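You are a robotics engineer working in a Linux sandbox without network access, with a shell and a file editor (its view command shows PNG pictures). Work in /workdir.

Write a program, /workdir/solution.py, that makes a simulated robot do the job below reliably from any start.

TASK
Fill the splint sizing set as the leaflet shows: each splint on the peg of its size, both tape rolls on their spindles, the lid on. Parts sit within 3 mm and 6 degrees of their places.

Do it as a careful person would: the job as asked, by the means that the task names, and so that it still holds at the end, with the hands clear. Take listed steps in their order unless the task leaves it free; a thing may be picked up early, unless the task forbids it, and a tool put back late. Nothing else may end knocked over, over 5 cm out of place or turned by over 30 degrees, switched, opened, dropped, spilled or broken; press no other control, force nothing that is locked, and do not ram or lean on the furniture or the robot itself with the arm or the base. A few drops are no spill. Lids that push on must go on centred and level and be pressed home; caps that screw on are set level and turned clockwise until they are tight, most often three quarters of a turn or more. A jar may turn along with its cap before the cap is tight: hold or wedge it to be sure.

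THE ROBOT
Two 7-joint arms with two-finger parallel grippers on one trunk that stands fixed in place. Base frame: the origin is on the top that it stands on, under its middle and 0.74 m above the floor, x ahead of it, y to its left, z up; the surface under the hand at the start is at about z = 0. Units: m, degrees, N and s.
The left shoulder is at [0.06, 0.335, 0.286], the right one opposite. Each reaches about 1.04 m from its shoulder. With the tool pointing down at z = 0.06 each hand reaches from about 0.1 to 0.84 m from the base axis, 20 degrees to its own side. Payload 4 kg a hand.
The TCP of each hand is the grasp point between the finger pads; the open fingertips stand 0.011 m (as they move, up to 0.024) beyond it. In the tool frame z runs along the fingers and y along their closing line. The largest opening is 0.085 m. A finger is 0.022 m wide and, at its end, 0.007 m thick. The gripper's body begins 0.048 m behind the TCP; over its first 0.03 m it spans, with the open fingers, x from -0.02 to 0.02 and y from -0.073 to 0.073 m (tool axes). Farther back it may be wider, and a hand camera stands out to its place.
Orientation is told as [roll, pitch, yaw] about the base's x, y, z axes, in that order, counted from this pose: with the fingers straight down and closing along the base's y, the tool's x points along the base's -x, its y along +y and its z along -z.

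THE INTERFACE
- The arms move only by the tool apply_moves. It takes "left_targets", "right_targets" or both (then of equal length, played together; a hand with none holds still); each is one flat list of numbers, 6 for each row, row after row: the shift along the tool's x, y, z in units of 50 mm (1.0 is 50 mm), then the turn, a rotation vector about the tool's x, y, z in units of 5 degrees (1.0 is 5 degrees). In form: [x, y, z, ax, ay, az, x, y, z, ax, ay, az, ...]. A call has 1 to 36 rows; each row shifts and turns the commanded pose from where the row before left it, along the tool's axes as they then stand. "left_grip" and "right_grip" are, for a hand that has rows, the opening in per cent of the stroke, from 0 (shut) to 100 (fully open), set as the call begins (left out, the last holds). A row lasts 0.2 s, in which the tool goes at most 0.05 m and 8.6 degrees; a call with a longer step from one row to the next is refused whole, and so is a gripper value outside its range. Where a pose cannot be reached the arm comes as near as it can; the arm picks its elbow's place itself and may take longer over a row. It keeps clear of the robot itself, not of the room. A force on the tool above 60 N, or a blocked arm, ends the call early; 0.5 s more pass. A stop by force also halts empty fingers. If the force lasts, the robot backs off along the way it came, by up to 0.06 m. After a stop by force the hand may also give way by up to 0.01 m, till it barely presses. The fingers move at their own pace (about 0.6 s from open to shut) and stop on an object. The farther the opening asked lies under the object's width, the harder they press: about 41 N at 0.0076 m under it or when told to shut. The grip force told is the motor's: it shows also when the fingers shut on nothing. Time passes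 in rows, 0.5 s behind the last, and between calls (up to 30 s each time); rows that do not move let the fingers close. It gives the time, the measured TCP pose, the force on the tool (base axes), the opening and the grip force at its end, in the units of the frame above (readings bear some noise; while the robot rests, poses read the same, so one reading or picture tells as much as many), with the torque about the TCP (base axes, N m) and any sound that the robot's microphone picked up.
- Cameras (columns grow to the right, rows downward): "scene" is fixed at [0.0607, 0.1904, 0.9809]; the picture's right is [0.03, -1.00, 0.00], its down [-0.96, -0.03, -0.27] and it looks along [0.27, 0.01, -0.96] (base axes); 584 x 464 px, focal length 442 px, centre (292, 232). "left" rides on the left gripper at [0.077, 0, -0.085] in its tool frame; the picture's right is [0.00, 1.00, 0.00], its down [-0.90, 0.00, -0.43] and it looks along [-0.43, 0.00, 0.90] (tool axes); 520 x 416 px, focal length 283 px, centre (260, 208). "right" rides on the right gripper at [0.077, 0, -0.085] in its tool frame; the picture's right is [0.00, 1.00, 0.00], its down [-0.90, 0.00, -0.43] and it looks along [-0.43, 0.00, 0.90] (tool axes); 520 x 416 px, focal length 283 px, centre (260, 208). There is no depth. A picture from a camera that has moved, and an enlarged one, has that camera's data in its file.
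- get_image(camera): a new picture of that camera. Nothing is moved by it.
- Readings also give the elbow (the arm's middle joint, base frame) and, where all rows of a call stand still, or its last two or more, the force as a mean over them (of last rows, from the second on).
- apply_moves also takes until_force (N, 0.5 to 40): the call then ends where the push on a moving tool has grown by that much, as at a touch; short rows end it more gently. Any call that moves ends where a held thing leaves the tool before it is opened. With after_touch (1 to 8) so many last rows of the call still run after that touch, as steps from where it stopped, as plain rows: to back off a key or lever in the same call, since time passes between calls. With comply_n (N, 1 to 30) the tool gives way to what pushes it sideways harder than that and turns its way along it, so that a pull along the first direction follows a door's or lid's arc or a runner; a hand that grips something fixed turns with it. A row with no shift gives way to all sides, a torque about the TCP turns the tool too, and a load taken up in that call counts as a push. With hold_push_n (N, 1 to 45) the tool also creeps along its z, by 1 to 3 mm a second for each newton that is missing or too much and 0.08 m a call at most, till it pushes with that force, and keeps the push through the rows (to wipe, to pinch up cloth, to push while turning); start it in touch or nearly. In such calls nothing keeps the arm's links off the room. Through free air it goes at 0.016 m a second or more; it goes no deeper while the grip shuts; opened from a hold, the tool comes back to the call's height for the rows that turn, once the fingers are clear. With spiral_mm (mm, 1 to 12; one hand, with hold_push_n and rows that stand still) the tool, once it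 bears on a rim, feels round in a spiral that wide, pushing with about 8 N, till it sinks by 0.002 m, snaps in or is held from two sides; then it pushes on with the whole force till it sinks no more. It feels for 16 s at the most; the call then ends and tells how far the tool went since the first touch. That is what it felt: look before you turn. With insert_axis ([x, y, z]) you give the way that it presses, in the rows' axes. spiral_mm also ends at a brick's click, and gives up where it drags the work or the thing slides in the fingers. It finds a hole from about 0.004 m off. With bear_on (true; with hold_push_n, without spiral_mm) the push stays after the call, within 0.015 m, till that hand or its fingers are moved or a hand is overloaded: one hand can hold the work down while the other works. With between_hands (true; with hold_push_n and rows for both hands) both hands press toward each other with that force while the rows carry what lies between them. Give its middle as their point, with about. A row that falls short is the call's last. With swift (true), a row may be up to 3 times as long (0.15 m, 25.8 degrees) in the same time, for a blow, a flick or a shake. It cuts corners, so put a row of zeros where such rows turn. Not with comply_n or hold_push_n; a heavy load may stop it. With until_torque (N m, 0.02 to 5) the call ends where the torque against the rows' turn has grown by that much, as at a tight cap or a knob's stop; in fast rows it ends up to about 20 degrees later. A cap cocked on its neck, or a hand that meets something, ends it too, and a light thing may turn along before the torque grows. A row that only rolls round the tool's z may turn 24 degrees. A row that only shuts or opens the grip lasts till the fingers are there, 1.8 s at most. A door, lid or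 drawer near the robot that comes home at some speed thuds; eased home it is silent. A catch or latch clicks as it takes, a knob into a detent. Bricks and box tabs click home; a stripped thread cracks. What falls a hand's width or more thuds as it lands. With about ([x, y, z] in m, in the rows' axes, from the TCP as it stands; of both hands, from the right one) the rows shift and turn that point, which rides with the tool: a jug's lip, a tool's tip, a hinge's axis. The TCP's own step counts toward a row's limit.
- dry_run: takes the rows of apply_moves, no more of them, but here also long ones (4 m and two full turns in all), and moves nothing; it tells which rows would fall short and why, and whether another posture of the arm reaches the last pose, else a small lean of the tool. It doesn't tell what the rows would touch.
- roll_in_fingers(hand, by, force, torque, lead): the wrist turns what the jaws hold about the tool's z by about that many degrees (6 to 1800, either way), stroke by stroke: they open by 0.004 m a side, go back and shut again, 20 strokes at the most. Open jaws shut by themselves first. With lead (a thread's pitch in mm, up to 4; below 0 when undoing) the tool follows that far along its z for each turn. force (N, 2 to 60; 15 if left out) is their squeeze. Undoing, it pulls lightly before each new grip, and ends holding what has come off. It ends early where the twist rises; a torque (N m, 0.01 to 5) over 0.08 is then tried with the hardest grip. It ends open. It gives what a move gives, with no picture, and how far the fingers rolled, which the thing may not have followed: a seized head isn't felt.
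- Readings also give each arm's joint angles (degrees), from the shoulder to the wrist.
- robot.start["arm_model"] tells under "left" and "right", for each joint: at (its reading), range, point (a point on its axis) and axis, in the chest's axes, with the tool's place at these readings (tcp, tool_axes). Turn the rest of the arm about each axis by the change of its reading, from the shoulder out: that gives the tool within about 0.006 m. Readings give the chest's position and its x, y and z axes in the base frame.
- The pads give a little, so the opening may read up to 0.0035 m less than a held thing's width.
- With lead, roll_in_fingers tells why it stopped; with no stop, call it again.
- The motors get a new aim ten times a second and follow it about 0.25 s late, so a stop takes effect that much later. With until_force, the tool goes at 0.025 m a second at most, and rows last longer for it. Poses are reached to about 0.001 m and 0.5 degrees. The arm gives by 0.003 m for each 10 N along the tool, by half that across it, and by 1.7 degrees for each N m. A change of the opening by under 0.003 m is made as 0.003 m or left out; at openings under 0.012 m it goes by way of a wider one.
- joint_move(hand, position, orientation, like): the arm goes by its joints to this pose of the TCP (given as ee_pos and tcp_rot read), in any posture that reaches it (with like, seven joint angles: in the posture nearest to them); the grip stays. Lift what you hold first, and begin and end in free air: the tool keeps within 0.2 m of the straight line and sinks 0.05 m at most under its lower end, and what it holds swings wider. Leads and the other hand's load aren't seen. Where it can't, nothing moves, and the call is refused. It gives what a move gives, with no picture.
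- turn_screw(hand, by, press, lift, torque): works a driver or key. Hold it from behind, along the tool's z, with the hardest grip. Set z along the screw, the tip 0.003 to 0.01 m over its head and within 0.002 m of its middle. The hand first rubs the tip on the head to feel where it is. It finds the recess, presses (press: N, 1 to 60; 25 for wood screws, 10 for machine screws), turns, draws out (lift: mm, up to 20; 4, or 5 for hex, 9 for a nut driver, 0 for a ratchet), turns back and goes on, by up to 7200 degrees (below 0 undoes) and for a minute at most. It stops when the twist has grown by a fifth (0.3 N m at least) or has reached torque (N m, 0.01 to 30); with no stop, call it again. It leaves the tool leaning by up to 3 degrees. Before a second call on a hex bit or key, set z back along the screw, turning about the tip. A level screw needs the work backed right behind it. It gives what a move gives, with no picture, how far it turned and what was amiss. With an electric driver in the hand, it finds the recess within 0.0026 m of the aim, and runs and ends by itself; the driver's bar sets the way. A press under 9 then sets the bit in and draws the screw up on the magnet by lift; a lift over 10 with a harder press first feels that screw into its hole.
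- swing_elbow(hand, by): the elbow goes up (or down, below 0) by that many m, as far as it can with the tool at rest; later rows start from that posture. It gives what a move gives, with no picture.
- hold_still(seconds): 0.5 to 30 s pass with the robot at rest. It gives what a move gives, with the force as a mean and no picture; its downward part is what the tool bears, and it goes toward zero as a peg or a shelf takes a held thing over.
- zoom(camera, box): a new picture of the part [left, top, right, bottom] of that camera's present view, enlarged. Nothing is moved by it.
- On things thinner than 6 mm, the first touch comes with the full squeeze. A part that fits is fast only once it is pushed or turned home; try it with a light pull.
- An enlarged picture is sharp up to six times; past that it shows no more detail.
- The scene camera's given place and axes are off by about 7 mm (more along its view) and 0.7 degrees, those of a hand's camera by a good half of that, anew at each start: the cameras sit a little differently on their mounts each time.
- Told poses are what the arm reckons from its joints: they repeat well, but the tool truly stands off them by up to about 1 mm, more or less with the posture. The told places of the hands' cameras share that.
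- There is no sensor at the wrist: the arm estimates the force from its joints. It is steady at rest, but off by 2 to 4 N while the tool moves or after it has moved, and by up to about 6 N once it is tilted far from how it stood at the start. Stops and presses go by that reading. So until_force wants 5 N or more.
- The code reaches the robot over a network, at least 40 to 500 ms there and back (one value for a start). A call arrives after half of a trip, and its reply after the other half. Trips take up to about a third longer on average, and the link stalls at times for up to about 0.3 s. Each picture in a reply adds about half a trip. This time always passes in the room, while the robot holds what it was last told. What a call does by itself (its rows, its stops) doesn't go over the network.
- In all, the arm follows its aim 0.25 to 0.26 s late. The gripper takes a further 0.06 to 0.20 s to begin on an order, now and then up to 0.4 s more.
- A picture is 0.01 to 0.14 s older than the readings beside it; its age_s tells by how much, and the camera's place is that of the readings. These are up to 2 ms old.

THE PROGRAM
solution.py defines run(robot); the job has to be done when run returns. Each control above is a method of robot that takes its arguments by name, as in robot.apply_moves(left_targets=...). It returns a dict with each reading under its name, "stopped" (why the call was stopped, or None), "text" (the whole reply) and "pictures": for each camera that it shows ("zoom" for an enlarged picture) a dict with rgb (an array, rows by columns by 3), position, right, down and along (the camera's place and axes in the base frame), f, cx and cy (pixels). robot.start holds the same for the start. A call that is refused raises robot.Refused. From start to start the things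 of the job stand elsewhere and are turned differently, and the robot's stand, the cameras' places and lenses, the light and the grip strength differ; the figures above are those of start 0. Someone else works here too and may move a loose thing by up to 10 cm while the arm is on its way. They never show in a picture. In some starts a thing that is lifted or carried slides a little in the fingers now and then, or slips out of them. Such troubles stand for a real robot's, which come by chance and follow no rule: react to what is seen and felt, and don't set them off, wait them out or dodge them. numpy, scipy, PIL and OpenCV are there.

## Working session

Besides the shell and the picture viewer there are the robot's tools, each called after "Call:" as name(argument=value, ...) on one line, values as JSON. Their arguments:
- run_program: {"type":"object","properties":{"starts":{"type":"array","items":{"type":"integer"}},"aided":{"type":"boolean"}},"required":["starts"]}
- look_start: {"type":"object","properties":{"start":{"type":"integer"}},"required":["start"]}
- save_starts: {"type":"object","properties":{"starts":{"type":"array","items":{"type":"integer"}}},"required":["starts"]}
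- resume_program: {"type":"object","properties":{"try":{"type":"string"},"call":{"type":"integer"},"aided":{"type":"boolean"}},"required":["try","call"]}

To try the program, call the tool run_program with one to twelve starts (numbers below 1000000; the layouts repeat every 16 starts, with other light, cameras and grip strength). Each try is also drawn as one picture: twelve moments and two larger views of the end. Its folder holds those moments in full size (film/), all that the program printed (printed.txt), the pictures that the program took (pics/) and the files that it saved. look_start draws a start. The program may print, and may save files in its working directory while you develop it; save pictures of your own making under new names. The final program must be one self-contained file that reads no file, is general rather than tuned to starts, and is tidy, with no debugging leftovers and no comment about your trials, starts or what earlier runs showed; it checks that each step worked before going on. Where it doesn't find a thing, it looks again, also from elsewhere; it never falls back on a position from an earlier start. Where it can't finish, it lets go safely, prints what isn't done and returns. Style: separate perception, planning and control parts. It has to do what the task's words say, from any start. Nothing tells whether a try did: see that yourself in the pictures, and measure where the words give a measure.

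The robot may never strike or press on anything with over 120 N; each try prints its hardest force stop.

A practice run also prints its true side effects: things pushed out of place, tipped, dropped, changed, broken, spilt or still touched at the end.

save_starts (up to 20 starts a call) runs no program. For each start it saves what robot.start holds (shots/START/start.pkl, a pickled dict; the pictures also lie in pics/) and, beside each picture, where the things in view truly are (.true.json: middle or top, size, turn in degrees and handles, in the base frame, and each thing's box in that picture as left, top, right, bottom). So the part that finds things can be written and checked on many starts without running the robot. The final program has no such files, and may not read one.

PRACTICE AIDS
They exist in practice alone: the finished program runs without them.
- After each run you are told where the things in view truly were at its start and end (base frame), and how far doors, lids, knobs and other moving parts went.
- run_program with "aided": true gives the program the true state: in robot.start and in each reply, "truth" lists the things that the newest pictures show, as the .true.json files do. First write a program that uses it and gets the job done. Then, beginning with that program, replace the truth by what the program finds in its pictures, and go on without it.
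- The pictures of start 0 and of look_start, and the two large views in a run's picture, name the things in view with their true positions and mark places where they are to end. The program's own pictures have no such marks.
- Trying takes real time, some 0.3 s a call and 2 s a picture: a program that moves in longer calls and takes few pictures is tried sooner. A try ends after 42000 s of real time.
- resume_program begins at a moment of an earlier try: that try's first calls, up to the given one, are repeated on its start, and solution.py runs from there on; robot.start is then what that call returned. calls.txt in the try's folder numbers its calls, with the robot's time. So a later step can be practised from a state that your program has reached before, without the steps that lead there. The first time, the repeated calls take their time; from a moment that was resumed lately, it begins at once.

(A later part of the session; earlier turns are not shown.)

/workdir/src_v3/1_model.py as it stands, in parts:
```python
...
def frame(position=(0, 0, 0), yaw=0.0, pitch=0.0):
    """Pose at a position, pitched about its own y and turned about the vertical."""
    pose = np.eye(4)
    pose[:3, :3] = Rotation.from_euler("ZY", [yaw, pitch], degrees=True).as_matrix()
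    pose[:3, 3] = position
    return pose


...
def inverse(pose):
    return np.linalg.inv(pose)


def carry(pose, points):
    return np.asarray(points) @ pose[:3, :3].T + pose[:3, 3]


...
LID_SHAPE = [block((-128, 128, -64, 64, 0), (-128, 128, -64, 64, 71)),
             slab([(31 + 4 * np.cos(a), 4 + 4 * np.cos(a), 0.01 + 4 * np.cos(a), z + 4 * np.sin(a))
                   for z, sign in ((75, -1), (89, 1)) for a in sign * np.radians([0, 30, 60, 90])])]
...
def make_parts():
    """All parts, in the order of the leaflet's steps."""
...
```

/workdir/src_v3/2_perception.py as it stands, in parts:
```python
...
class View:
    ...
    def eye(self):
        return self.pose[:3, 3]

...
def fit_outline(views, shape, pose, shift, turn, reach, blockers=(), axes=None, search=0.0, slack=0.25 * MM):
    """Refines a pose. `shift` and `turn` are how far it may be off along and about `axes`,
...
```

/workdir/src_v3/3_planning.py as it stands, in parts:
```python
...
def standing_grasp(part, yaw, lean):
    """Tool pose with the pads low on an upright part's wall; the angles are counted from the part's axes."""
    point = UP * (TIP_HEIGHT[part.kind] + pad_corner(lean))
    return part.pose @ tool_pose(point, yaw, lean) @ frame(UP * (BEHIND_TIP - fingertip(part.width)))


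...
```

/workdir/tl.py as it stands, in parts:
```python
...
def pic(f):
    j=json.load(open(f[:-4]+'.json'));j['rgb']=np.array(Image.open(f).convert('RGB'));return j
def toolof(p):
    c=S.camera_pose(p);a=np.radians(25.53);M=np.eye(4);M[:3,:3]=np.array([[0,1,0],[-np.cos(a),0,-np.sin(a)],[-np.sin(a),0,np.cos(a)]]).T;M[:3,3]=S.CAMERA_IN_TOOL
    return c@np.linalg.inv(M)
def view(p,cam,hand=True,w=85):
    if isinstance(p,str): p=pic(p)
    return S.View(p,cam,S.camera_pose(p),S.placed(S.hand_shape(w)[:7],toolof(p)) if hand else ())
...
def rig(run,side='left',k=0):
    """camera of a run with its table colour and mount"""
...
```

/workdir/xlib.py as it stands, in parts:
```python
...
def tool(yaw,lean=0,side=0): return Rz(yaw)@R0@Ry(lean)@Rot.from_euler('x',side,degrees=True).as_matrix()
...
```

```bash
cd /workdir && sed -n 330,680p src/4_control.py; cat dev.py; cat tl.py; cat sm.sh; cat ed.py
```

```text
    def guesses(self, views, part, last):
        """Where a lost part may be: standing somewhere, on its seat, or wherever its colour shows."""
        world = self.world
        poses = [match.pose for match in standing(views, part, world)[:2]]
        if last is not None and apart(last, world.seat_of(part)) < 0.04:
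            poses.append(world.seat_of(part))
        centre = (world.stand if last is None else last)[:3, 3]
        points = [patch.point for view in views for patch in stray_patches(view, part, world, part.centre[2])]
        points.sort(key=lambda point: np.linalg.norm(point - centre))
        return poses + [frame(point * (1, 1, 0)) for point in points[:2] if np.linalg.norm(point - centre) < 0.6]

    def search_views(self, last):
        """Yields fresh sets of views, first of where a part was last, then of the table round it."""
        yield self.recent[-1:]
        centre = (self.world.stand if last is None else last)[:3, 3] * (1, 1, 0)
        targets = [centre]
        for spot in sorted(self.world.bare, key=lambda spot: np.linalg.norm(spot - centre)):
            if len(targets) < 7 and all(np.linalg.norm(spot - other) > 0.28 for other in targets):
                targets.append(spot)
        for target in targets:
            with suppress(Setback):
                for view in itertools.islice(self.overview(target), 3 if target is centre else 2):
                    yield [view]
            yield [self.robot.look()]

    def inspect(self, part, patience=1):
        """Looks at a part from close by, from more sides if its window does not show. False if it is not there."""
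        seen_from, scores, arm, hits, misses = [], np.zeros(360), self.robot.active, 0, 0
        while hits + misses < 5 and misses < hits + patience:
            try:
                if seen_from or not self.faces(arm, part):
                    arm = self.face(part, seen_from)
            except Setback:
                if hits:
                    break
                raise
            before, view = part.pose, self.measure(arm, part)
            seen_from.append(bearing(self.recent[-1], part.middle))
            if view is None:
                misses += 1
                continue
            hits += 1
            if part.kind != "splint" or not part.upright:
                return True
            if apart(before, part.pose) > 4 * MM:
                scores[:] = 0
            scores += spin_scores(view, part, self.world)
            if (yaw := best_spin(scores)) is not None:
                part.pose = part.pose @ frame(yaw=yaw - part.yaw)
                return True
        return hits > misses

    def examine(self, part):
        """Makes out a part that may lie any way, from close views of several sides. False if it is not there."""
        world, last, found, views, seen_from = self.world, part.pose, [], [], []
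        while len(seen_from) < min(4, len(found) + 2):
            arm = self.face(part, seen_from)
            wide = self.picture(arm, part)
            seen_from.append(bearing(wide, part.middle))
            patch = min(stray_patches(wide, part, world, part.middle[2]), default=None,
                        key=lambda patch: patch.misses(part.middle))
            if patch is None or patch.misses(part.middle) > (0.05 if found else 0.13):
                continue
            found.append(patch)
            views.append(self.robot.zoom(arm, wide, patch.point, 0.06))
            part.pose = shifted(part.pose, crossing(found) - part.middle)
            if len(found) > 1 and (fit := fit_fallen(found, views, part, world)).support > 0.6:
                part.pose = fit.pose
                return True
        part.pose = last
        return False

    def review(self):
        """Looks over the filled stand from its front; what does not look right counts as not seated."""
        world = self.world
        behind = yaw_of(world.stand) + np.array([50, 130])
        arm = self.face_point(carry(world.stand, UP * PEG_TOP), 0.26, behind)
        wide = self.picture(arm)
        self.check_stand(arm, wide)
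        for part in world.parts[:-1]:
            part.pose = world.seat_of(part)
            close = self.robot.zoom(arm, wide, part.middle, 0.04)
            if (pose := confirm(wide, close, part, world)) is not None:
                part.pose = pose
                if part.kind == "splint" and (yaw := best_spin(spin_scores(close, part, world))) is not None:
                    part.pose = pose @ frame(yaw=yaw - part.yaw)
            part.seated = pose is not None and world.in_place(part)
        world.reviewed = True

    def face(self, part, seen_from=(), only=None):
        return self.face_point(part.middle, 0.28 if part.kind == "lid" else 0.24, seen_from, part, only)

    def face_point(self, target, distance, seen_from, subject=None, only=None):
        """Aims a calibrated camera at a point; returns its arm."""
        arm = self.robot.go_and_face(target, distance, seen_from, subject, only)
        if not arm.camera.calibrated:
            self.calibrate(arm)
            self.robot.go_and_face(target, distance, seen_from, subject, arm)
        return arm

    @staticmethod
    def faces(arm, part):
        """Whether a hand's camera has a part close in front of it already."""
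        x, y, z = carry(inverse(arm.tool), part.middle)
        return arm.camera.calibrated and np.hypot(x, y) < 0.02 and 0.06 < z < 0.2

    def measure(self, arm, part):
        """Updates a part's pose from where the hand is; returns the close view, or None if it is not there."""
        world, wide = self.world, self.picture(arm, part)
        if world.on_stand(part):
            self.check_stand(arm, wide)
        last, guesses = part.pose, [part.pose]
        nearest = min((match.pose for match in standing([wide], part, world)), default=None,
                      key=lambda pose: apart(pose, last))
        if nearest is not None and apart(nearest, last) < 0.15:
            guesses.insert(0 if part.on_table else 1, nearest)
        for part.pose in guesses:
            close = self.robot.zoom(arm, wide, part.middle, 0.055 if part.kind == "lid" else 0.045)
            if (pose := confirm(wide, close, part, world)) is not None:
                part.pose = pose
                return close
        part.pose = last
        return None


class Handling:
    """Picks parts up, carries them and puts them down, checking each step."""

    def __init__(self, robot, looking, planner, world):
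        self.robot, self.looking, self.planner, self.world = robot, looking, planner, world

    def transfer(self, part, aside=False):
        """One move of a part: to its seat, or to a spot from where it can be taken better."""
        plan = self.planner.transfer(part, self.robot.starts(), self.robot.active.side, aside)
        if plan is None:
            self.planner.refused.clear()
            raise Setback(f"no hand can take the {part.name}")
        arm = self.robot.arms[plan.side]
        if not arm.camera.calibrated:
            self.looking.measure(self.looking.face(part, only=arm), part)
            return self.transfer(part, aside)
        self.pick(arm, part, plan.grasp)
        if plan.spin is None:
            self.put_down(arm, plan.goal)
        else:
            self.put_on_stand(arm, plan.spin)

    def pick(self, arm, part, grasp):
        opening, before = part.width + PLAY, part.pose
        points = body_points(opening)
        self.robot.travel(arm, drawn_back(grasp, points), opening)
        view = self.looking.measure(arm, part)
        if view is None:
            self.planner.refused.append((arm.side, grasp))
            raise Setback(f"the {part.name} does not show where it was")
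        (length,), (angle,) = step_sizes(np.array([before, part.pose]))
        if length > 6 * MM or angle > 10:
            raise Setback(f"the {part.name} has been moved")
        grasp = part.pose @ inverse(before) @ grasp
        if self.planner.obstacles(arm.side, [part]).access(grasp, points, SPARE / 3) < -1.5 * MM:
            raise Setback(f"something is in the way at the {part.name}")
        if not arm.reaches(line(arm.aim, grasp)):
            self.planner.refused.append((arm.side, grasp))
            raise Setback(f"the {part.name} is out of reach this way")
        arm.glide(grasp @ frame(-UP * 0.07))
        if arm.feel_towards(grasp) > 3 * MM:
            raise Setback(f"the fingers met something at the {part.name}")
        self.grip(arm, part)
        arm.glide(shifted(arm.aim, UP * 0.035), 8 * MM)
        arm.glide(lifted(arm.aim, body_points(part.width, part, arm.hold)))

    def grip(self, arm, part):
        arm.set_opening(part.width - SQUEEZE)
        arm.load, arm.hold, arm.sighted = part, inverse(arm.tool) @ part.pose, None
        arm.hold[1, 3] = 0.0
        if not arm.gripping or arm.opening > part.width + 3 * MM:
            arm.load = None
            arm.set_opening(part.width + PLAY)
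            raise Setback(f"the fingers have missed the {part.name}")
        self.world.reviewed &= part.kind == "lid"
        self.check_hold(arm, self.robot.look(arm))

    def check_hold(self, arm, wide):
        """Sees whether the held part has slid in the fingers since the last look, and allows for that."""
        part = arm.load
        if not arm.gripping:
            raise Setback(f"the {part.name} has slipped out")
        close = self.robot.zoom(arm, wide, arm.tool[:3, 3] + 8 * MM * arm.tool[:3, 2], 0.045)
        fit = fit_held([close], part, arm.tool, arm.hold)
        if fit.support < 0.6:
            return
        now, first = inverse(arm.tool) @ fit.pose, arm.sighted is None
        before = arm.hold if first else arm.sighted
        (length,), (angle,) = step_sizes(np.array([before @ frame(part.centre), now @ frame(part.centre)]))
        noise = 2.5 if first else 1.0 if part.kind == "splint" else 0.0
        if length > noise * MM or angle > 1.2 * noise:
            arm.hold, arm.sighted = now @ inverse(before) @ arm.hold, now
        elif first:
            arm.sighted = now

    def hover(self, arm, goal):
        """Carries the held part over a goal; returns the picture taken there."""
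        part = arm.load
        self.robot.travel(arm, lifted(goal @ inverse(arm.hold), body_points(part.width, part, arm.hold)))
        part.pose = arm.tool @ arm.hold
        view = self.looking.picture(arm, part)
        self.check_hold(arm, view)
        return view

    def room_at(self, arm, goal):
        """Whether the hand can leave the held part at a goal and open there."""
        obstacles, points = self.planner.obstacles(arm.side, [arm.load]), body_points(arm.load.width + PLAY)
        return obstacles.access(goal @ inverse(arm.hold), points, SPARE / 3) > -2 * MM

    def put_on_stand(self, arm, spin):
        part, world = arm.load, self.world
        clear, play = (0.085 - LEDGE, 3 * MM) if part.kind == "lid" else (PEG_TOP - PLATE_TOP + 6 * MM, 8 * MM)
        for _ in range(4):
            if not self.room_at(arm, world.seat_of(part, spin)):
                break
            self.looking.check_stand(arm, self.hover(arm, world.seat_of(part, spin)))
            goal = world.seat_of(part, spin)
            if apart(goal @ inverse(arm.hold), arm.aim) < 5 * MM:
                if self.lower(arm, goal, clear) < play:
                    return self.let_go(arm, goal)
                arm.glide(lifted(arm.aim, body_points(part.width, part, arm.hold)), 0.015)
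        raise Setback(f"the {part.name} does not go on")

    def put_down(self, arm, goal):
        part = arm.load
        self.hover(arm, goal)
        taken = min(solid.distance(carry(goal, part.shape[0].points)).min() for solid in self.world.solids([part]))
        if taken < 0 or not self.room_at(arm, goal) or self.lower(arm, goal, 0.06) > 6 * MM:
            raise Setback(f"something lies where the {part.name} was to go")
        self.let_go(arm, goal)

    @staticmethod
    def lower(arm, goal, clear):
        """Lowers the held part until it rests; returns how far above its goal that is."""
        tool, beyond = goal @ inverse(arm.hold), 2 * MM
        arm.glide(shifted(tool, UP * (arm.aim - tool)[2, 3]))
        arm.glide(shifted(tool, UP * clear), 0.02)
        return arm.feel_towards(shifted(tool, -UP * beyond)) - beyond

    @staticmethod
    def let_go(arm, pose):
        part, arm.load = arm.load, None
        part.pose = pose
        arm.set_opening(part.width + PLAY)
        arm.glide(drawn_back(arm.aim, body_points(part.width + PLAY)), 0.02)

    def recover(self):
        """After a setback: the hand comes up, and what it still holds goes down on a free spot."""
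        arm = self.robot.active
        if (part := arm.load) is not None:
            part.pose = arm.tool @ arm.hold
            if not arm.gripping:
                part.pose, arm.load = frame(part.pose[:3, 3] * (1, 1, 0), part.yaw), None
                part.doubtful, self.world.reviewed = True, False
        points = body_points(arm.opening, arm.load, arm.hold)
        if lowest(arm.aim, points) < CRUISE - 5 * MM:
            arm.follow(line(arm.aim, lifted(arm.aim, points), 0.015))
        if arm.load is not None:
            if (goal := self.planner.set_down(arm.side, arm.aim, part, arm.hold)) is None:
                raise Setback(f"there is no room to put the {part.name} down")
            self.put_down(arm, goal)

    def stand_down(self):
        """Ends with empty hands that touch nothing; as a last resort the load is lowered where it is."""
        for _ in range(3):
            with suppress(*MISHAPS):
                return self.recover()
        arm = self.robot.active
        if arm.load is not None:
            with suppress(*MISHAPS):
                points = body_points(arm.opening, arm.load, arm.hold)
                arm.feel_towards(shifted(arm.aim, -UP * lowest(arm.aim, points)))
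                self.let_go(arm, arm.tool @ arm.hold)


class Job:
    """The steps of the leaflet, each repeated until the pictures show that it is done."""

    def __init__(self, robot):
        self.world = World()
        self.planner = Planner(self.world)
        self.robot = Robot(robot, self.planner)
        self.looking = Looking(self.robot, self.world)
        self.handling = Handling(self.robot, self.looking, self.planner, self.world)

    def run(self):
        self.looking.survey()
        self.planner.choose_parking()
        for _ in range(4):
            for part in self.world.parts:
                self.work_on(part)

    def work_on(self, part):
        """Goes to a part again and again until it is seen in its place, or has had its turn."""
        world, setbacks = self.world, 0
        self.planner.refused.clear()
        for _ in range(ATTEMPTS):
            if part.seated or (part is world.lid and not world.filled):
                return
            try:
                self.advance(part)
            except MISHAPS as mishap:
                print(f"{part.name}: {mishap}")
                setbacks += 1
                part.doubtful |= setbacks % 3 == 0
                if isinstance(mishap, Lost):
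                    return

    def advance(self, part):
        """Looks at a part and, if it is not in its place, makes the next move with it."""
        world = self.world
        self.handling.recover()
        if world.stand_moved:
            self.looking.seek_stand(self.robot.active)
            world.stand_moved = False
        self.looking.locate(part)
        part.seated = world.in_place(part) and (part is not world.lid or world.reviewed)
        if part.seated:
            return
        if part is world.lid and not world.reviewed:
            if not part.on_table:
                return self.handling.transfer(part, aside=True)
            self.looking.review()
        if part is not world.lid or world.filled:
            self.handling.transfer(part)


def run(robot):
    job = Job(robot)
    try:
        job.run()
    except MISHAPS as mishap:
        print(f"Stopped: {mishap}")
    job.handling.stand_down()
    left = [part.name for part in job.world.parts if not part.seated]
    print("Not done: " + ", ".join(left) if left else "The set is filled and closed.")


# ---------------- DEV LAYER ----------------
import time as _time, sys as _sys, pickle as _pickle
np.set_printoptions(precision=1, suppress=True, linewidth=200)
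_T=[0.0]; _N=[0]; _LOG=open('dev.txt','w'); _TRUE={}; _JOB=[None]; _LAST={}
def _log(*a): print(f'[{_T[0]:.0f}s c{_N[0]}]',*a,file=_LOG,flush=True)
def _p(pose): return 'None' if pose is None else f'{pose[:3,3]*1e3} y{yaw_of(pose):.1f} t{tilt_of(pose):.1f}'
def _key(t):
    n=t['name']
    if 'splint' in n: return n.split()[0]
    if 'tape' in n: return 'tape'
    return {'sizing set lid':'navy','sizing stand':'stand'}.get(n,n)
def _truth(r):
    tr=r.get('truth')
    if not tr: return
    things=[t for t in (tr['things'] if isinstance(tr,dict) else tr) if 'centre' in t]
    tapes=[t for t in things if 'tape' in t['name']]
    for t in things:
        k=_key(t); c=np.array(t['centre'])
        if k=='tape':
            if len(tapes)==2: k='tape%d'%[x is t for x in tapes].index(True)
            else: k=min([x for x in ('tape0','tape1') if x in _TRUE] or ['tape0'],key=lambda x:np.linalg.norm(_TRUE[x][0]-c) if x in _TRUE else 0)
        old=_TRUE.get(k); _TRUE[k]=(c,t['yaw'],t['tilt'])
        J=_JOB[0]; held=[a.load.colour for a in J.robot.arms.values() if a.load is not None] if J else []
        if held: _LAST['held']=held[0]
        if old is not None and not k.startswith(_LAST.get('held','?')):
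            if np.linalg.norm(old[0]-c)>.0019 or abs(wrap(old[1]-t['yaw']))>1.5 or abs(old[2]-t['tilt'])>1.5:
                _log('## TRUTH moved',k,old[0]*1e3,old[1:],'->',c*1e3,t['yaw'],t['tilt'])
def _err(p,pose):
    m=carry(pose,UP*p.height/2); ks=[k for k in _TRUE if k.startswith(p.colour)]
    if not ks: return ''
    c,y,t=min((_TRUE[k] for k in ks),key=lambda x:np.linalg.norm(x[0]-m))
    return f' | true-est {(c-m)*1e3} y{wrap(y-yaw_of(pose)):.0f} tilt {t}/{tilt_of(pose):.0f}'
class _Spy:
    def __init__(s,r): s._r=r; s.start=r.start; s.Refused=r.Refused; _truth(r.start)
    def __getattr__(s,n):
        f=getattr(s._r,n)
        def g(**k):
            try: r=f(**k)
            except s._r.Refused as e: _log('REFUSED',n,e); raise
            if _N[0]>1100: raise SystemExit('too many calls')
            _N[0]+=1; _T[0]=r.get('t',_T[0]) or _T[0]
            if r.get('stopped'): _log('  stop:',n,r['stopped'][:130])
            if n=='dry_run' and 'every row' not in r['text']: _log('  dry:',r['text'][:300])
            if r.get('sound') or 'hear' in r['text'] or 'thud' in r['text']: _log('  sound:',r.get('sound'),[l for l in r['text'].split('\n') if 'hear' in l or 'thud' in l])
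            if n in('get_image','zoom'): _truth(r)
            return r
        return g
def _wrap(owner,name,show):
    f=owner[name] if isinstance(owner,dict) else getattr(owner,name)
    def g(*a,**k):
        try: r=f(*a,**k)
        except Setback as e: _log('  !!',name,e) if name=='advance' else _log('  ~',name,e); raise
        except Exception as e:
            import traceback; _log('  !!ERR',traceback.format_exc()); raise
        m=show(r,*a,**k)
        if m: _log(name,m)
        return r
    if isinstance(owner,dict): owner[name]=g
    else: setattr(owner,name,staticmethod(g) if isinstance(owner.__dict__[name],staticmethod) else g)
_G=globals()
_f=lambda r:f'{_p(r.pose)} sup {r.support:.2f} seen {r.seen:.2f}'
_wrap(Job,'__init__',lambda r,s,*a:_JOB.__setitem__(0,s))
_wrap(_G,'fit_stand',lambda r,*a,**k:_f(r))
_wrap(_G,'fit_lid',lambda r,v,w,*a,**k:_f(r)+_err(w.lid,r.pose))
_wrap(_G,'fit_resting',lambda r,v,p,*a:p.colour+' '+_f(r)+_err(p,r.pose))
_wrap(_G,'fit_on_post',lambda r,v,p,w:p.colour+f' d{(r.pose-w.seat_of(p))[:3,3]*1e3} sup {r.support:.2f} seen {r.seen:.2f} col {colour_share(v,p,r.pose):.2f}'+_err(p,r.pose))
def _held(r,vs,p,tool,hold,*a,**k):
    h=inverse(tool)@r.pose; m=UP*p.height/2 if p.kind!='lid' else UP*.082
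    return f'{p.colour} d{(carry(h,m)-carry(hold,m))*1e3} rot{Rotation.from_matrix(h[:3,:3]@hold[:3,:3].T).as_rotvec(degrees=True)} sup {r.support:.2f} seen {r.seen:.2f} col {colour_share(vs[-1],p,r.pose):.2f}'+_err(p,tool@hold)
_wrap(_G,'fit_held',_held)
_wrap(_G,'best_spin',lambda r,s:f'{None if r is None else round(wrap(r),1)} max {s.max():.1f}')
_best=best_spin
def _spin(r,v,p,w):
    if p.colour not in _TRUE: return ''
    ty=_TRUE[p.colour][1]; b=_best(r); e=v.eye-p.middle
    return f'SPIN {p.colour} post {int(w.on_stand(p))} off {wrap(bearing(v,p.middle)-ty+90):.0f} elev {np.degrees(np.arctan2(np.hypot(*e[:2]),e[2])):.0f} max {r.max():.1f} err {None if b is None else round(wrap(b-ty),1)}'
_wrap(_G,'spin_scores',_spin)
_wrap(_G,'calibrate_mount',lambda r,c,*a:f'{c.mount[:3,3]*1e3} {Rotation.from_matrix(c.mount[:3,:3]).as_rotvec(degrees=True)*10}/10 {_p(r)}')
_wrap(Planner,'transfer',lambda r,s,p,*a:f'== {p.name} '+('None' if r is None else f'{r.side} yaw {yaw_of(r.grasp):.0f} lean {lean_of(r.grasp):.0f} spin {r.spin} goal {_p(r.goal)}'))
_wrap(Looking,'survey',lambda r,s:' '.join([_p(s.world.stand),'leaf',_p(s.world.leaflet)]+[p.colour+str(None if p.pose is None else (p.pose[:2,3]*1e3).round()) for p in s.world.parts]))
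_wrap(Arm,'feel_towards',lambda r,s,g,*a,**k:f'short {r*1e3:.1f} err{(s.tool-g)[:3,3]*1e3}')
_wrap(Arm,'set_opening',lambda r,s,o:f'{o*1e3:.1f} -> {s.opening*1e3:.1f} F {s.squeeze}')
_wrap(Robot,'drive',lambda r,s,a,g,*b:f'{a.side} {(g[:3,3]*1e3).round()} y{yaw_of(g):.0f} l{lean_of(g):.0f} roll {a.roll:.0f} elb {np.linalg.norm(a.elbow-Posture(a.side,a.tool).elbow[0])*1e3:.0f}'+(f' w {a.opening*1e3:.1f} F {a.squeeze}' if a.load else ''))
_wrap(World,'in_place',lambda r,s,p:f'{p.name} {r} {_p(inverse(s.seat_of(p))@p.pose)}' if s.on_stand(p) else '')
_wrap(_G,'fit_fallen',lambda r,f,v,p,w:p.colour+' '+_f(r)+_err(p,r.pose))
_wrap(Looking,'examine',lambda r,s,p:f'{p.colour} {r}')
_wrap(Looking,'guesses',lambda r,*a:str([(g[:2,3]*1e3).round() for g in r]))
_wrap(Looking,'review',lambda r,s:'#R flagged '+str([p.colour for p in s.world.parts[:-1] if not p.seated]))
_wrap(Job,'advance',lambda *a,**k:'')
_wrap(Arm,'turn_joints',lambda r,s,g,a:f'{s.side} -> {s.angles} want {a} err{(s.tool-g)[:3,3]*1e3}')
_wrap(Planner,'untwist',lambda r,*a:f'from {a[-2]} '+('NONE' if r is None else f'rise {(r[0]-a[-3])[2,3]:.2f}'))
_wrap(Robot,'back_out',lambda r,s,a:str(a.dead_ends))
_run=run
def run(robot):
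    t=_time.process_time(); _run(_Spy(robot)); _log('END cpu',round(_time.process_time()-t))
    for k,v in _TRUE.items(): _log('TRUE',k,v[0]*1e3,v[1:])
import json,glob,time,sys,pickle,numpy as np
from PIL import Image
import solution as S
np.set_printoptions(precision=4,suppress=True,linewidth=170)
def pic(f):
    j=json.load(open(f[:-4]+'.json'));j['rgb']=np.array(Image.open(f).convert('RGB'));return j
def toolof(p):
    c=S.camera_pose(p);a=np.radians(25.53);M=np.eye(4);M[:3,:3]=np.array([[0,1,0],[-np.cos(a),0,-np.sin(a)],[-np.sin(a),0,np.cos(a)]]).T;M[:3,3]=S.CAMERA_IN_TOOL
    return c@np.linalg.inv(M)
def view(p,cam,hand=True,w=85):
    if isinstance(p,str): p=pic(p)
    return S.View(p,cam,S.camera_pose(p),S.placed(S.hand_shape(w)[:7],toolof(p)) if hand else ())
def truth(s): return json.load(open(f'/workdir/shots/{s%16}/pics/000_scene.true.json'))['things']
def overlay(v,solids,sc=2):
    import cv2
    im=cv2.resize(v.smooth.clip(0,255).astype(np.uint8),None,fx=sc,fy=sc,interpolation=cv2.INTER_CUBIC)
    for s in solids: cv2.polylines(im,[np.round((v.outline(s)+.5)*sc-.5).astype(np.int32)],True,(255,0,255),1)
    return im
import re,os
def rig(run,side='left',k=0):
    """camera of a run with its table colour and mount"""
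    cam=S.Camera(); fs=sorted(glob.glob(f'runs/{run}/pics/*_{side}.png'),key=lambda f:int(os.path.basename(f).split('_')[0]))
    cam.learn_table([view(f,cam) for f in fs[1:5]])
    m=[l for l in open(f'runs/{run}/dev.txt') if 'calibrate_mount' in l]
    n=[float(x) for x in re.findall(r'-?\d+\.\d*',m[k].split('calibrate_mount')[1])]
    cam.mount=S.twist(np.array(n[:3])/1e3,np.radians(n[3:6])/10); cam.calibrated=True
    return cam
# summary of dev logs: sh sm.sh 014
for d in /workdir/runs/$1_*; do echo "== $d $(grep END $d/dev.txt)"; grep -E "!!|##|#R|stop:.*(left|slip|held|above|block)|REFUSED|sound|dry:|NONE|in_place.*False" $d/dev.txt | cut -c1-${2:-190} | head -${3:-25}; done
P,L,C,M='src/2_perception.py','src/3_planning.py','src/4_control.py','src/1_model.py'
def sub(f,a,b):
    s=open(f).read(); assert s.count(a)==1,(f,a,s.count(a)); open(f,'w').write(s.replace(a,b))
def cut(f,a,z,b):
    """replace from a (incl.) up to z (excl.)"""
    s=open(f).read(); assert s.count(a)==1,(f,a,s.count(a)); i=s.index(a); j=s.index(z,i+1) if z else len(s); open(f,'w').write(s[:i]+b+s[j:])
```

```bash
cd /workdir && grep -n "fit_held navy" runs/01[5-7]_*/dev.txt | cut -c1-220 | head -60; grep -n -A25 "== lid" runs/017_start12/dev.txt | cut -c1-200 | head -80
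```

```text
runs/015_start13/dev.txt:300:[501s c402] fit_held navy d[-0.4  0.1  0.5] rot[-0.  -0.9  0.1] sup 1.00 seen 0.61 col 0.84 | true-est [0.  0.2 0.9] y-180 tilt 0/0
runs/015_start13/dev.txt:302:[506s c408] fit_held navy d[-0.4  0.1  0.5] rot[-0.1 -0.8  0.1] sup 1.00 seen 0.60 col 0.89 | true-est [0.1 0.6 0.7] y-180 tilt 0/0
runs/015_start4/dev.txt:369:[622s c479] fit_held navy d[ 0.4 -0.2  0.9] rot[ 0.  -1.1 -0.3] sup 1.00 seen 0.59 col 0.74 | true-est [-0.1  0.2  0.9] y-179 tilt 0/0
runs/015_start4/dev.txt:371:[628s c485] fit_held navy d[ 0.3 -0.2  1.2] rot[-0.1 -1.4 -0.2] sup 1.00 seen 0.59 col 0.80 | true-est [0.3 0.5 0.4] y-180 tilt 0/0
runs/016_start1/dev.txt:291:[516s c401] fit_held navy d[-0.3  0.   0.3] rot[-0.  -1.  -0.2] sup 1.00 seen 0.59 col 0.77 | true-est [ 0.3 -0.2  0.9] y180 tilt 0/0
runs/016_start1/dev.txt:293:[522s c407] fit_held navy d[-0.3  0.   0.4] rot[-0.  -1.1 -0.2] sup 1.00 seen 0.59 col 0.76 | true-est [0.2 0.  0.8] y180 tilt 0/0
runs/016_start14/dev.txt:280:[450s c390] fit_held navy d[-0.2  0.4  0.6] rot[-0.  -1.  -0.3] sup 1.00 seen 0.59 col 0.82 | true-est [0.2 0.  0.7] y-180 tilt 0/0
runs/016_start14/dev.txt:282:[455s c396] fit_held navy d[-0.3  0.4  5.4] rot[-0.  -1.5 -0.4] sup 1.00 seen 0.60 col 0.84 | true-est [ 0.  -0.1 -4.3] y-180 tilt 0/0
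runs/016_start14/dev.txt:300:[482s c417] fit_held navy d[-0.  -0.1 -0. ] rot[-0.1 -0.6  0. ] sup 1.00 seen 0.59 col 0.85 | true-est [0.7 0.8 1.4] y180 tilt 0/0
runs/016_start14/dev.txt:302:[486s c423] fit_held navy d[-0.1 -0.1  7.3] rot[-0.1 -1.2  0.1] sup 1.00 seen 0.63 col 0.85 | true-est [ 0.4  0.1 -6. ] y180 tilt 0/0
runs/016_start3/dev.txt:332:[585s c453] fit_held navy d[ 0.1 -0.1 -0.1] rot[-0.  -0.8 -0.1] sup 1.00 seen 0.59 col 0.82 | true-est [-0.2  0.1  0.9] y179 tilt 0/0
runs/016_start3/dev.txt:334:[590s c459] fit_held navy d[ 0.1 -0.1 -0.1] rot[-0.1 -0.9 -0.1] sup 1.00 seen 0.59 col 0.89 | true-est [-0.3 -0.4  0.5] y179 tilt 0/0
runs/016_start5/dev.txt:423:[812s c579] fit_held navy d[-0.3  0.2  0.6] rot[-0.  -0.9 -0.2] sup 1.00 seen 0.59 col 0.79 | true-est [ 1.3 -0.6  0.8] y-180 tilt 0/0
runs/016_start5/dev.txt:425:[818s c585] fit_held navy d[-0.4  0.2  0.7] rot[-0.  -1.1 -0.2] sup 1.00 seen 0.59 col 0.81 | true-est [ 1.2 -0.7  0.2] y-180 tilt 0/0
runs/017_start10/dev.txt:320:[409s c358] fit_held navy d[ 0.1 -0.1  0.6] rot[-0.1 -1.1 -0.2] sup 0.97 seen 0.57 col 0.74 | true-est [0.1 0.7 1. ] y-180 tilt 0/0
runs/017_start10/dev.txt:322:[416s c364] fit_held navy d[ 0.1 -0.1  0.3] rot[-0.1 -0.7 -0. ] sup 1.00 seen 0.57 col 0.83 | true-est [0.2 0.2 0.4] y180 tilt 0/0
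runs/017_start11/dev.txt:378:[550s c433] fit_held navy d[-0.1  0.   0.7] rot[-0.  -0.8 -0.1] sup 1.00 seen 0.54 col 0.73 | true-est [ 0.5 -0.4  0.9] y180 tilt 0/0
runs/017_start11/dev.txt:382:[559s c440] fit_held navy d[-0.1  0.   0.6] rot[ 0.  -0.5  0.1] sup 1.00 seen 0.54 col 0.83 | true-est [ 1.1 -0.1  0.8] y-180 tilt 0/0
runs/017_start12/dev.txt:379:[505s c435] fit_held navy d[-1.1 -0.2  0.6] rot[-0.  -1.1  0.5] sup 1.00 seen 0.59 col 0.84 | true-est [-0.3  0.7  0.8] y-179 tilt 0/0
runs/017_start12/dev.txt:381:[511s c441] fit_held navy d[3.7 0.  6.8] rot[-0.  -6.6  0.5] sup 0.72 seen 0.55 col 0.88 | true-est [-0.1  0.4 -7.8] y-180 tilt 0/0
runs/017_start12/dev.txt:384:[513s c445] fit_held navy d[-0.6 -0.2  0.5] rot[ 0.  -2.7  0.4] sup 0.74 seen 0.52 col 0.86 | true-est [-0.7 -1.2 -2. ] y-180 tilt 6/0
runs/017_start12/dev.txt:390:[521s c453] fit_held navy d[-2.1 -0.2  0.6] rot[ 0.  -1.6  0.6] sup 0.62 seen 0.62 col 0.87 | true-est [-1.4 -1.5 -1.8] y-180 tilt 5/0
runs/017_start12/dev.txt:411:[542s c476] fit_held navy d[-0.3  0.2 -0.7] rot[ 0.1 -1.1  0.2] sup 1.00 seen 0.57 col 0.95 | true-est [0.3 0.1 1.9] y-179 tilt 0/1
runs/017_start12/dev.txt:413:[546s c482] fit_held navy d[-0.3  0.2 -0.6] rot[ 0.1 -1.3  0.3] sup 1.00 seen 0.57 col 0.94 | true-est [-0.3 -0.4  1.7] y-179 tilt 0/0
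runs/017_start15/dev.txt:387:[677s c422] fit_held navy d[-0.6 -0.2  0.6] rot[-0.1 -1.2 -0.1] sup 1.00 seen 0.60 col 0.70 | true-est [0.2 0.6 0.9] y-180 tilt 0/0
runs/017_start15/dev.txt:389:[684s c428] fit_held navy d[-0.6 -0.2  0.6] rot[-0.1 -1.2 -0.1] sup 1.00 seen 0.60 col 0.74 | true-est [-0.3 -0.1  0.3] y-180 tilt 0/0
runs/017_start6/dev.txt:382:[461s c431] fit_held navy d[-0.2 -0.3  0.4] rot[-0.  -1.1 -0. ] sup 1.00 seen 0.59 col 0.79 | true-est [ 0.6 -0.3  0.9] y180 tilt 0/0
runs/017_start6/dev.txt:384:[466s c437] fit_held navy d[-0.2 -0.3  0.3] rot[-0.1 -1.  -0. ] sup 1.00 seen 0.59 col 0.91 | true-est [0.7 0.7 0.5] y-180 tilt 0/0
runs/017_start7/dev.txt:356:[504s c415] fit_held navy d[-0.5  0.1  0.7] rot[-0.1 -1.  -0.3] sup 1.00 seen 0.56 col 0.79 | true-est [0.5 0.6 0.8] y-180 tilt 0/0
runs/017_start7/dev.txt:358:[510s c421] fit_held navy d[-0.6  0.1  0.7] rot[-0.1 -1.  -0.2] sup 1.00 seen 0.56 col 0.86 | true-est [0.4 0.5 0.5] y180 tilt 0/0
runs/017_start8/dev.txt:357:[443s c393] fit_held navy d[-0.2 -0.1  0.2] rot[-0.  -1.1 -0.1] sup 1.00 seen 0.60 col 0.77 | true-est [1.3 1.5 1. ] y180 tilt 0/0
runs/017_start8/dev.txt:359:[448s c399] fit_held navy d[-0.3 -0.1  0.4] rot[-0.1 -1.3  0. ] sup 1.00 seen 0.60 col 0.77 | true-est [1.2 0.2 0.9] y-179 tilt 0/0
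runs/017_start9/dev.txt:343:[636s c397] fit_held navy d[-0.4  0.1  0.4] rot[-0.  -1.1 -0.1] sup 1.00 seen 0.58 col 0.82 | true-est [ 0.4 -0.3  1. ] y-180 tilt 0/0
runs/017_start9/dev.txt:345:[645s c403] fit_held navy d[-0.4  0.1  0.4] rot[ 0.  -0.8 -0.2] sup 1.00 seen 0.58 col 0.95 | true-est [ 0.2 -0.4  1. ] y-180 tilt 0/0
373:[493s c425] transfer == lid left yaw 179 lean -0 spin 0 goal [350.7 187.7  14. ] y63.7 t0.0
374-[498s c427] drive left [ 350. -110.  183.] y179 l-0 roll -60 elb 25
375-[498s c428] fit_lid [ 350.4 -110.    -0.1] y-0.3 t0.0 sup 1.00 seen 1.00 | true-est [-0.4  0.   0.6] y-180 tilt 0/0
376-[498s c429] fit_lid [ 350.4 -110.1   -0.3] y-0.7 t0.0 sup 0.99 seen 1.00 | true-est [-0.4  0.1  0.8] y-179 tilt 0/0
377-[504s c432] feel_towards short -0.2 err[-0.4 -0.3 -0.2]
378-[505s c433] set_opening 11.5 -> 16.0 F 20.1
379-[505s c435] fit_held navy d[-1.1 -0.2  0.6] rot[-0.  -1.1  0.5] sup 1.00 seen 0.59 col 0.84 | true-est [-0.3  0.7  0.8] y-179 tilt 0/0
380-[511s c439] drive left [350. 187. 198.] y-116 l-0 roll -87 elb 7 w 16.0 F 19.8
381-[511s c441] fit_held navy d[3.7 0.  6.8] rot[-0.  -6.6  0.5] sup 0.72 seen 0.55 col 0.88 | true-est [-0.1  0.4 -7.8] y-180 tilt 0/0
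382-[511s c441] fit_stand [350.8 187.8  -0. ] y63.8 t0.0 sup 0.90 seen 0.73
383-[513s c443] drive left [347. 181. 204.] y-116 l6 roll -98 elb 5 w 16.0 F 20.5
384-[513s c445] fit_held navy d[-0.6 -0.2  0.5] rot[ 0.  -2.7  0.4] sup 0.74 seen 0.52 col 0.86 | true-est [-0.7 -1.2 -2. ] y-180 tilt 6/0
385-[513s c445] fit_stand [350.3 187.6  -0. ] y63.7 t0.0 sup 0.89 seen 0.72
386-[518s c448]   stop: apply_moves stopped in row 15 (left hand): the force on the tool changed by as much as was asked; the commanded pose now lies on the row's lin
387-[518s c448] feel_towards short 25.7 err[ 0.4  0.2 25.7]
388-[521s c451] drive left [346. 180. 204.] y-117 l7 roll -101 elb 4 w 16.0 F 20.0
389-[521s c452] ## TRUTH moved tape0 [417. 260.  35.] (-111.0, 0) -> [417. 258.  35.] -111.0 0
390-[521s c453] fit_held navy d[-2.1 -0.2  0.6] rot[ 0.  -1.6  0.6] sup 0.62 seen 0.62 col 0.87 | true-est [-1.4 -1.5 -1.8] y-180 tilt 5/0
391-[521s c453] fit_stand [350.2 186.5   0. ] y63.5 t0.0 sup 0.90 seen 0.72
392-[528s c456]   stop: apply_moves stopped in row 23 (left hand): the force on the tool changed by as much as was asked; the commanded pose now lies on the row's lin
393-[528s c456] feel_towards short 3.9 err[0.7 1.3 3.9]
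394-[529s c457] set_opening 27.0 -> 26.9 F 0.1
395-[531s c459] ## TRUTH moved orange [371. 166.  44.] (65.0, 0) -> [371. 164.  44.] 65.0 0
396-[531s c459] fit_stand [349.9 185.4  -0.1] y63.3 t0.0 sup 0.82 seen 0.79
397-[531s c460] fit_lid [343.3 185.9   6.6] y63.3 t3.5 sup 0.96 seen 1.00 | true-est [3.3 0.7 8. ] y-179 tilt 0/4
398:[531s c460] transfer == lid left yaw -117 lean 0 spin 0 goal [349.9 185.4  14. ] y63.3 t0.0
399-[533s c462] drive left [353. 180. 189.] y-117 l0 roll -87 elb 8
400-[533s c464] fit_lid [347.7 184.9  12.2] y63.1 t0.5 sup 1.00 seen 1.00 | true-est [0.9 0.4 2.3] y-179 tilt 0/1
401-[533s c464]   !! advance the lid has been moved
402-[533s c465] fit_stand [350.2 185.5  -0.1] y63.4 t0.0 sup 0.89 seen 0.72
403-[533s c466] fit_lid [347.5 184.8  12. ] y63.2 t0.6 sup 1.00 seen 1.00 | true-est [1.  0.3 2.5] y-179 tilt 0/1
404-[533s c466] in_place lid False [-1.8  2.1 -2. ] y-0.2 t0.6
405:[533s c466] transfer == lid left yaw -117 lean -0 spin 0 goal [350.2 185.5  14. ] y63.4 t0.0
406-[534s c468] drive left [349. 184. 195.] y-117 l-0 roll -87 elb 6
407-[534s c469] fit_stand [350.3 185.8  -0.1] y63.4 t0.0 sup 0.86 seen 0.75
408-[534s c470] fit_lid [349.6 184.8  12.6] y63.3 t0.6 sup 1.00 seen 1.00 | true-est [-0.1  0.3  1.9] y-179 tilt 0/1
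409-[541s c473] feel_towards short -0.4 err[-0.3 -0.1 -0.4]
410-[542s c474] set_opening 11.5 -> 16.0 F 19.8
411-[542s c476] fit_held navy d[-0.3  0.2 -0.7] rot[ 0.1 -1.1  0.2] sup 1.00 seen 0.57 col 0.95 | true-est [0.3 0.1 1.9] y-179 tilt 0/1
412-[546s c480] drive left [350. 186. 198.] y-116 l0 roll -87 elb 6 w 16.0 F 19.8
413-[546s c482] fit_held navy d[-0.3  0.2 -0.6] rot[ 0.1 -1.3  0.3] sup 1.00 seen 0.57 col 0.94 | true-est [-0.3 -0.4  1.7] y-179 tilt 0/0
414-[546s c482] fit_stand [349.8 185.4  -0. ] y63.4 t0.0 sup 0.88 seen 0.75
415-[553s c485] feel_towards short 0.6 err[-0.1  0.7  0.6]
416-[554s c486] set_opening 27.0 -> 26.9 F 0.1
417-[556s c488] fit_stand [350.3 185.6  -0. ] y63.4 t0.0 sup 0.82 seen 0.80
418-[556s c489] fit_lid [351. 186.  13.] y63.6 t0.7 sup 1.00 seen 1.00 | true-est [-0.4  0.1  1.5] y-180 tilt 0/1
419-[556s c489] in_place lid True [ 0.7 -0.4 -1. ] y0.2 t0.7
420-[556s c489] END cpu 24
421-[556s c489] TRUE stand [350. 186.  25.] (64.0, 0)
422-[556s c489] TRUE white [331.  82.  42.] (65.0, 0)
423-[556s c489] TRUE yellow [351. 123.  43.] (64.0, 0)
424-[556s c489] TRUE orange [371. 164.  44.] (65.0, 0)
425-[556s c489] TRUE red [391. 206.  45.] (66.0, 0)
426-[556s c489] TRUE purple [278. 107.  46.] (64.0, 0)
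427-[556s c489] TRUE blue [298. 148.  47.] (64.0, 0)
428-[556s c489] TRUE green [319. 190.  48.] (64.0, 0)
429-[556s c489] TRUE black [339. 231.  49.] (64.0, 0)
430-[556s c489] TRUE tape0 [417. 257.  35.] (-111.0, 0)
```

```bash
cd /workdir && sed -n 270,312p runs/016_start14/dev.txt | cut -c1-200; ls runs/017_start12/pics | grep png | sort -n | tail -32 | tr '\n' ' '
cat > t18.py <<'EOF'
from tl import *
run='017_start12'; cam=rig(run,'left',0)
lid=S.make_parts()[-1]; lid.pose=np.eye(4)
hold=S.inverse(S.standing_grasp(lid,0,0))
from scipy.spatial.transform import Rotation as R
ims=[]
for f in sorted(glob.glob(f'runs/{run}/pics/*zoom*.png'),key=lambda f:int(os.path.basename(f).split('_')[0])):
    n=int(os.path.basename(f).split('_')[0])
    if n not in (477,484,488,496): continue
    p=pic(f); v=view(p,cam,True,16); tool=toolof(p)
    print(f)
    for dz in (-4,0,4,8,12):
      for dx in (0,):
        h=S.frame((dx*1e-3,0,dz*1e-3))@hold
        for turn in (0.3,8):
            r=S.fit_outline([v],S.LID_SHAPE[1:],tool@h,(5e-3,.5e-3,5e-3),(0.3,turn,3),2e-3,axes=tool[:3,:3],search=3e-3)
            hh=S.inverse(tool)@r.pose; m=np.array([0,0,.082])
            print(dz,turn,(S.carry(hh,m)-S.carry(hold,m))*1e3,R.from_matrix(hh[:3,:3]@hold[:3,:3].T).as_rotvec(degrees=True).round(1),round(r.support,2),round(r.seen,2))
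EOF
python3 t18.py
```

```text
[436s c379] in_place tape roll 1 True [ 0.5 -0.4  0. ] y0.0 t0.0
[436s c380] fit_on_post tape d[-0.1  0.   0. ] sup 0.99 seen 1.00 col 0.96 | true-est [-0.4  0.6  0.5] y10 tilt 0/0
[436s c380] in_place tape roll 2 True [ 0.  -0.1  0. ] y0.0 t0.0
[436s c380] review #R flagged []
[436s c380] transfer == lid right yaw -133 lean 0 spin 180 goal [366.2 222.2  14. ] y48.1 t0.0
[442s c382] drive right [482. 115. 183.] y-133 l0 roll -7 elb 30
[442s c383] fit_lid [482.1 114.8  -0.1] y46.5 t0.0 sup 1.00 seen 1.00 | true-est [-0.1  0.2  0.6] y180 tilt 0/0
[442s c384] fit_lid [482.1 114.7  -0.2] y46.5 t0.0 sup 1.00 seen 1.00 | true-est [-0.1  0.3  0.7] y179 tilt 0/0
[448s c387] feel_towards short -0.7 err[-0.2 -0.  -0.7]
[450s c388] set_opening 11.5 -> 16.0 F 19.2
[450s c390] fit_held navy d[-0.2  0.4  0.6] rot[-0.  -1.  -0.3] sup 1.00 seen 0.59 col 0.82 | true-est [0.2 0.  0.7] y-180 tilt 0/0
[455s c394] drive right [366. 222. 197.] y-132 l-0 roll 7 elb 25 w 16.0 F 19.0
[455s c396] fit_held navy d[-0.3  0.4  5.4] rot[-0.  -1.5 -0.4] sup 1.00 seen 0.60 col 0.84 | true-est [ 0.  -0.1 -4.3] y-180 tilt 0/0
[455s c396] fit_stand [366.7 222.2   0.1] y-132.0 t0.0 sup 0.80 seen 0.83
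[462s c399] feel_towards short 1.6 err[0.6 0.2 1.6]
[464s c400] set_opening 27.0 -> 27.0 F 0.0
[466s c402] fit_stand [366.6 222.   -0. ] y-131.9 t0.0 sup 0.81 seen 0.82
[466s c402] fit_lid [366.1 220.1   0. ] y48.3 t0.0 sup 0.77 seen 1.00 | true-est [ 1.9  3.  14.5] y180 tilt 0/0
[466s c403] fit_lid [368.1 221.9  12.9] y48.3 t0.2 sup 0.78 seen 1.00 | true-est [-0.3  1.1  1.6] y180 tilt 0/0
[470s c405] drive right [362. 223. 274.] y-15 l6 roll -102 elb 24
[470s c406] fit_stand [366.6 222.6  -0. ] y-132.0 t0.0 sup 0.86 seen 0.86
[470s c407] fit_lid [368.2 221.8   9.9] y47.7 t1.3 sup 0.99 seen 1.00 | true-est [-1.   0.6  4.7] y-180 tilt 0/1
[470s c407] in_place lid False [-0.5  1.8 -4.1] y179.7 t1.3
[470s c407] transfer == lid right yaw -132 lean -1 spin 180 goal [366.6 222.6  14. ] y48.0 t0.0
[475s c409] drive right [371. 224. 193.] y-132 l-1 roll 8 elb 19
[475s c410] fit_stand [366.5 222.   -0. ] y-132.0 t0.0 sup 0.78 seen 0.79
[475s c410] fit_lid [365.4 219.5   0. ] y48.2 t0.0 sup 0.55 seen 1.00 | true-est [ 2.6  3.5 14.5] y180 tilt 0/0
[475s c411] fit_lid [367.  222.1  13.1] y48.3 t0.3 sup 1.00 seen 1.00 | true-est [0.7 0.9 1.4] y180 tilt 0/0
[481s c414] feel_towards short -0.7 err[ 0.1  0.4 -0.7]
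[482s c415] set_opening 11.5 -> 16.0 F 18.9
[482s c417] fit_held navy d[-0.  -0.1 -0. ] rot[-0.1 -0.6  0. ] sup 1.00 seen 0.59 col 0.85 | true-est [0.7 0.8 1.4] y180 tilt 0/0
[486s c421] drive right [367. 222. 197.] y-132 l-0 roll 8 elb 22 w 16.0 F 19.7
[486s c423] fit_held navy d[-0.1 -0.1  7.3] rot[-0.1 -1.2  0.1] sup 1.00 seen 0.63 col 0.85 | true-est [ 0.4  0.1 -6. ] y180 tilt 0/0
[486s c423] fit_stand [366.4 222.1   0. ] y-132.0 t0.0 sup 0.81 seen 0.82
[494s c426] feel_towards short 1.3 err[0.  0.5 1.3]
[495s c427] set_opening 27.0 -> 27.0 F 0.2
[497s c429] fit_stand [366.1 222.   -0. ] y-131.9 t0.0 sup 0.79 seen 0.86
[497s c429] fit_lid [364.4 220.4   0. ] y48.2 t0.0 sup 0.92 seen 1.00 | true-est [ 2.6  2.6 14.5] y180 tilt 0/0
[497s c430] fit_lid [365.5 222.3  12.7] y48.2 t0.4 sup 1.00 seen 1.00 | true-est [1.1 0.6 1.8] y180 tilt 0/0
[497s c430] in_place lid True [ 0.2 -0.6 -1.3] y-179.9 t0.4
[497s c430] END cpu 19
[497s c430] TRUE stand [366. 222.  25.] (-132.0, 0)
[497s c430] TRUE white [414. 317.  42.] (-134.0, 0)
460_zoom.png 461_zoom.png 462_zoom.png 463_zoom.png 464_zoom.png 465_zoom.png 466_zoom.png 467_zoom.png 470_left.png 471_zoom.png 476_left.png 477_zoom.png 483_left.png 484_zoom.png 487_left.png 488_zoom.png 495_left.png 496_zoom.png 502_left.png 503_zoom.png 506_left.png 507_zoom.png 508_left.png 509_zoom.png 512_left.png 513_zoom.png 519_left.png 520_zoom.png 525_left.png 526_zoom.png 532_left.png 533_zoom.png runs/017_start12/pics/477_zoom.png
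-4 0.3 [-0.3301 -0.8896 -0.1331] [-0.  -0.2  0.4] 0.98 0.57
-4 8 [-0.5755 -0.8902  0.433 ] [-0.  -1.1  0.4] 0.98 0.58
0 0.3 [-0.342  -0.8896 -0.114 ] [-0.  -0.2  0.4] 0.98 0.57
0 8 [-0.578  -0.89    0.4364] [-0.  -1.1  0.4] 0.98 0.58
4 0.3 [-0.3485 -0.8891 -0.0995] [-0.  -0.2  0.4] 0.98 0.57
4 8 [-0.5715 -0.8901  0.4202] [-0.  -1.1  0.4] 0.98 0.58
8 0.3 [-0.358  -0.8886 -0.0801] [-0.  -0.2  0.4] 0.98 0.57
8 8 [-0.5744 -0.8886  0.4287] [-0.  -1.1  0.4] 0.98 0.58
12 0.3 [-0.3678 -0.8891 -0.062 ] [-0.  -0.2  0.4] 0.98 0.57
12 8 [-0.9794 -0.3667  3.1815] [-0.1  5.4 -0.6] 0.65 0.62
runs/017_start12/pics/484_zoom.png
-4 0.3 [-3.4727  0.0995  1.753 ] [-0.  -0.  -0.4] 0.38 0.61
-4 8 [-3.5233 -0.3131  1.2148] [  0.  -15.2  -0.4] 0.44 0.6
0 0.3 [-0.0894 -0.8908  8.3195] [ 0.1 -0.1  0.8] 0.99 0.62
0 8 [ 1.3051 -0.3548  4.0085] [  0.  -11.5  -0.4] 0.61 0.59
4 0.3 [-0.0934 -0.8901  8.332 ] [ 0.1 -0.1  0.8] 0.99 0.62
4 8 [-0.2791 -0.8767  8.8027] [ 0.1 -0.9  0.8] 0.99 0.62
8 0.3 [-0.1006 -0.8894  8.3451] [ 0.1 -0.1  0.8] 0.99 0.62
8 8 [-0.2842 -0.875   8.8221] [ 0.1 -0.9  0.8] 0.99 0.62
12 0.3 [-0.1067 -0.8877  8.3608] [ 0.1 -0.1  0.8] 0.99 0.61
12 8 [-0.2907 -0.8749  8.8363] [ 0.1 -0.9  0.8] 0.99 0.62
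runs/017_start12/pics/488_zoom.png
-4 0.3 [-0.0269 -0.3973  8.18  ] [ 0.  -0.  -0.3] 0.75 0.63
-4 8 [ 1.3158 -0.3429  3.8978] [  0.  -11.1  -0.4] 0.59 0.59
0 0.3 [-0.0619 -0.8891  8.2771] [ 0.1 -0.1  0.8] 0.99 0.62
0 8 [ 0.7866 -0.4305  5.3296] [ 0.  -9.3 -0.2] 0.64 0.6
4 0.3 [-0.069  -0.8887  8.2921] [ 0.  -0.1  0.8] 0.99 0.62
4 8 [-0.24   -0.8774  8.7112] [ 0.1 -0.8  0.8] 0.98 0.62
8 0.3 [-0.0729 -0.8881  8.3023] [ 0.  -0.1  0.8] 0.99 0.62
8 8 [-0.255  -0.8793  8.7466] [ 0.1 -0.8  0.8] 0.98 0.62
12 0.3 [-0.0769 -0.8855  8.3136] [ 0.  -0.1  0.8] 0.99 0.61
12 8 [-0.2703 -0.8806  8.7845] [ 0.1 -0.9  0.8] 0.98 0.62
runs/017_start12/pics/496_zoom.png
-4 0.3 [-0.9079 -0.2223 -1.6143] [-0.  -0.  -0.2] 0.32 0.6
-4 8 [-2.4641 -0.3402  1.8005] [  0.1 -15.1  -0.3] 0.48 0.59
0 0.3 [ 1.0297 -1.0209  6.2511] [-0.1 -0.   0.6] 0.77 0.61
0 8 [ 0.1234 -0.8761  8.4842] [ 0.1 -3.4  0.8] 0.99 0.62
4 0.3 [ 1.0228 -1.0178  6.2657] [-0.1 -0.1  0.6] 0.77 0.61
4 8 [ 0.1109 -0.8704  8.5144] [ 0.  -3.4  0.8] 0.99 0.62
8 0.3 [ 1.0112 -1.0125  6.2868] [-0.1 -0.1  0.6] 0.78 0.61
8 8 [ 0.1001 -0.8725  8.5408] [ 0.  -3.5  0.8] 0.99 0.62
12 0.3 [ 1.0001 -1.0106  6.3058] [-0.1 -0.1  0.6] 0.78 0.61
12 8 [ 0.0895 -0.8693  8.5664] [ 0.  -3.5  0.8] 0.99 0.62
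```

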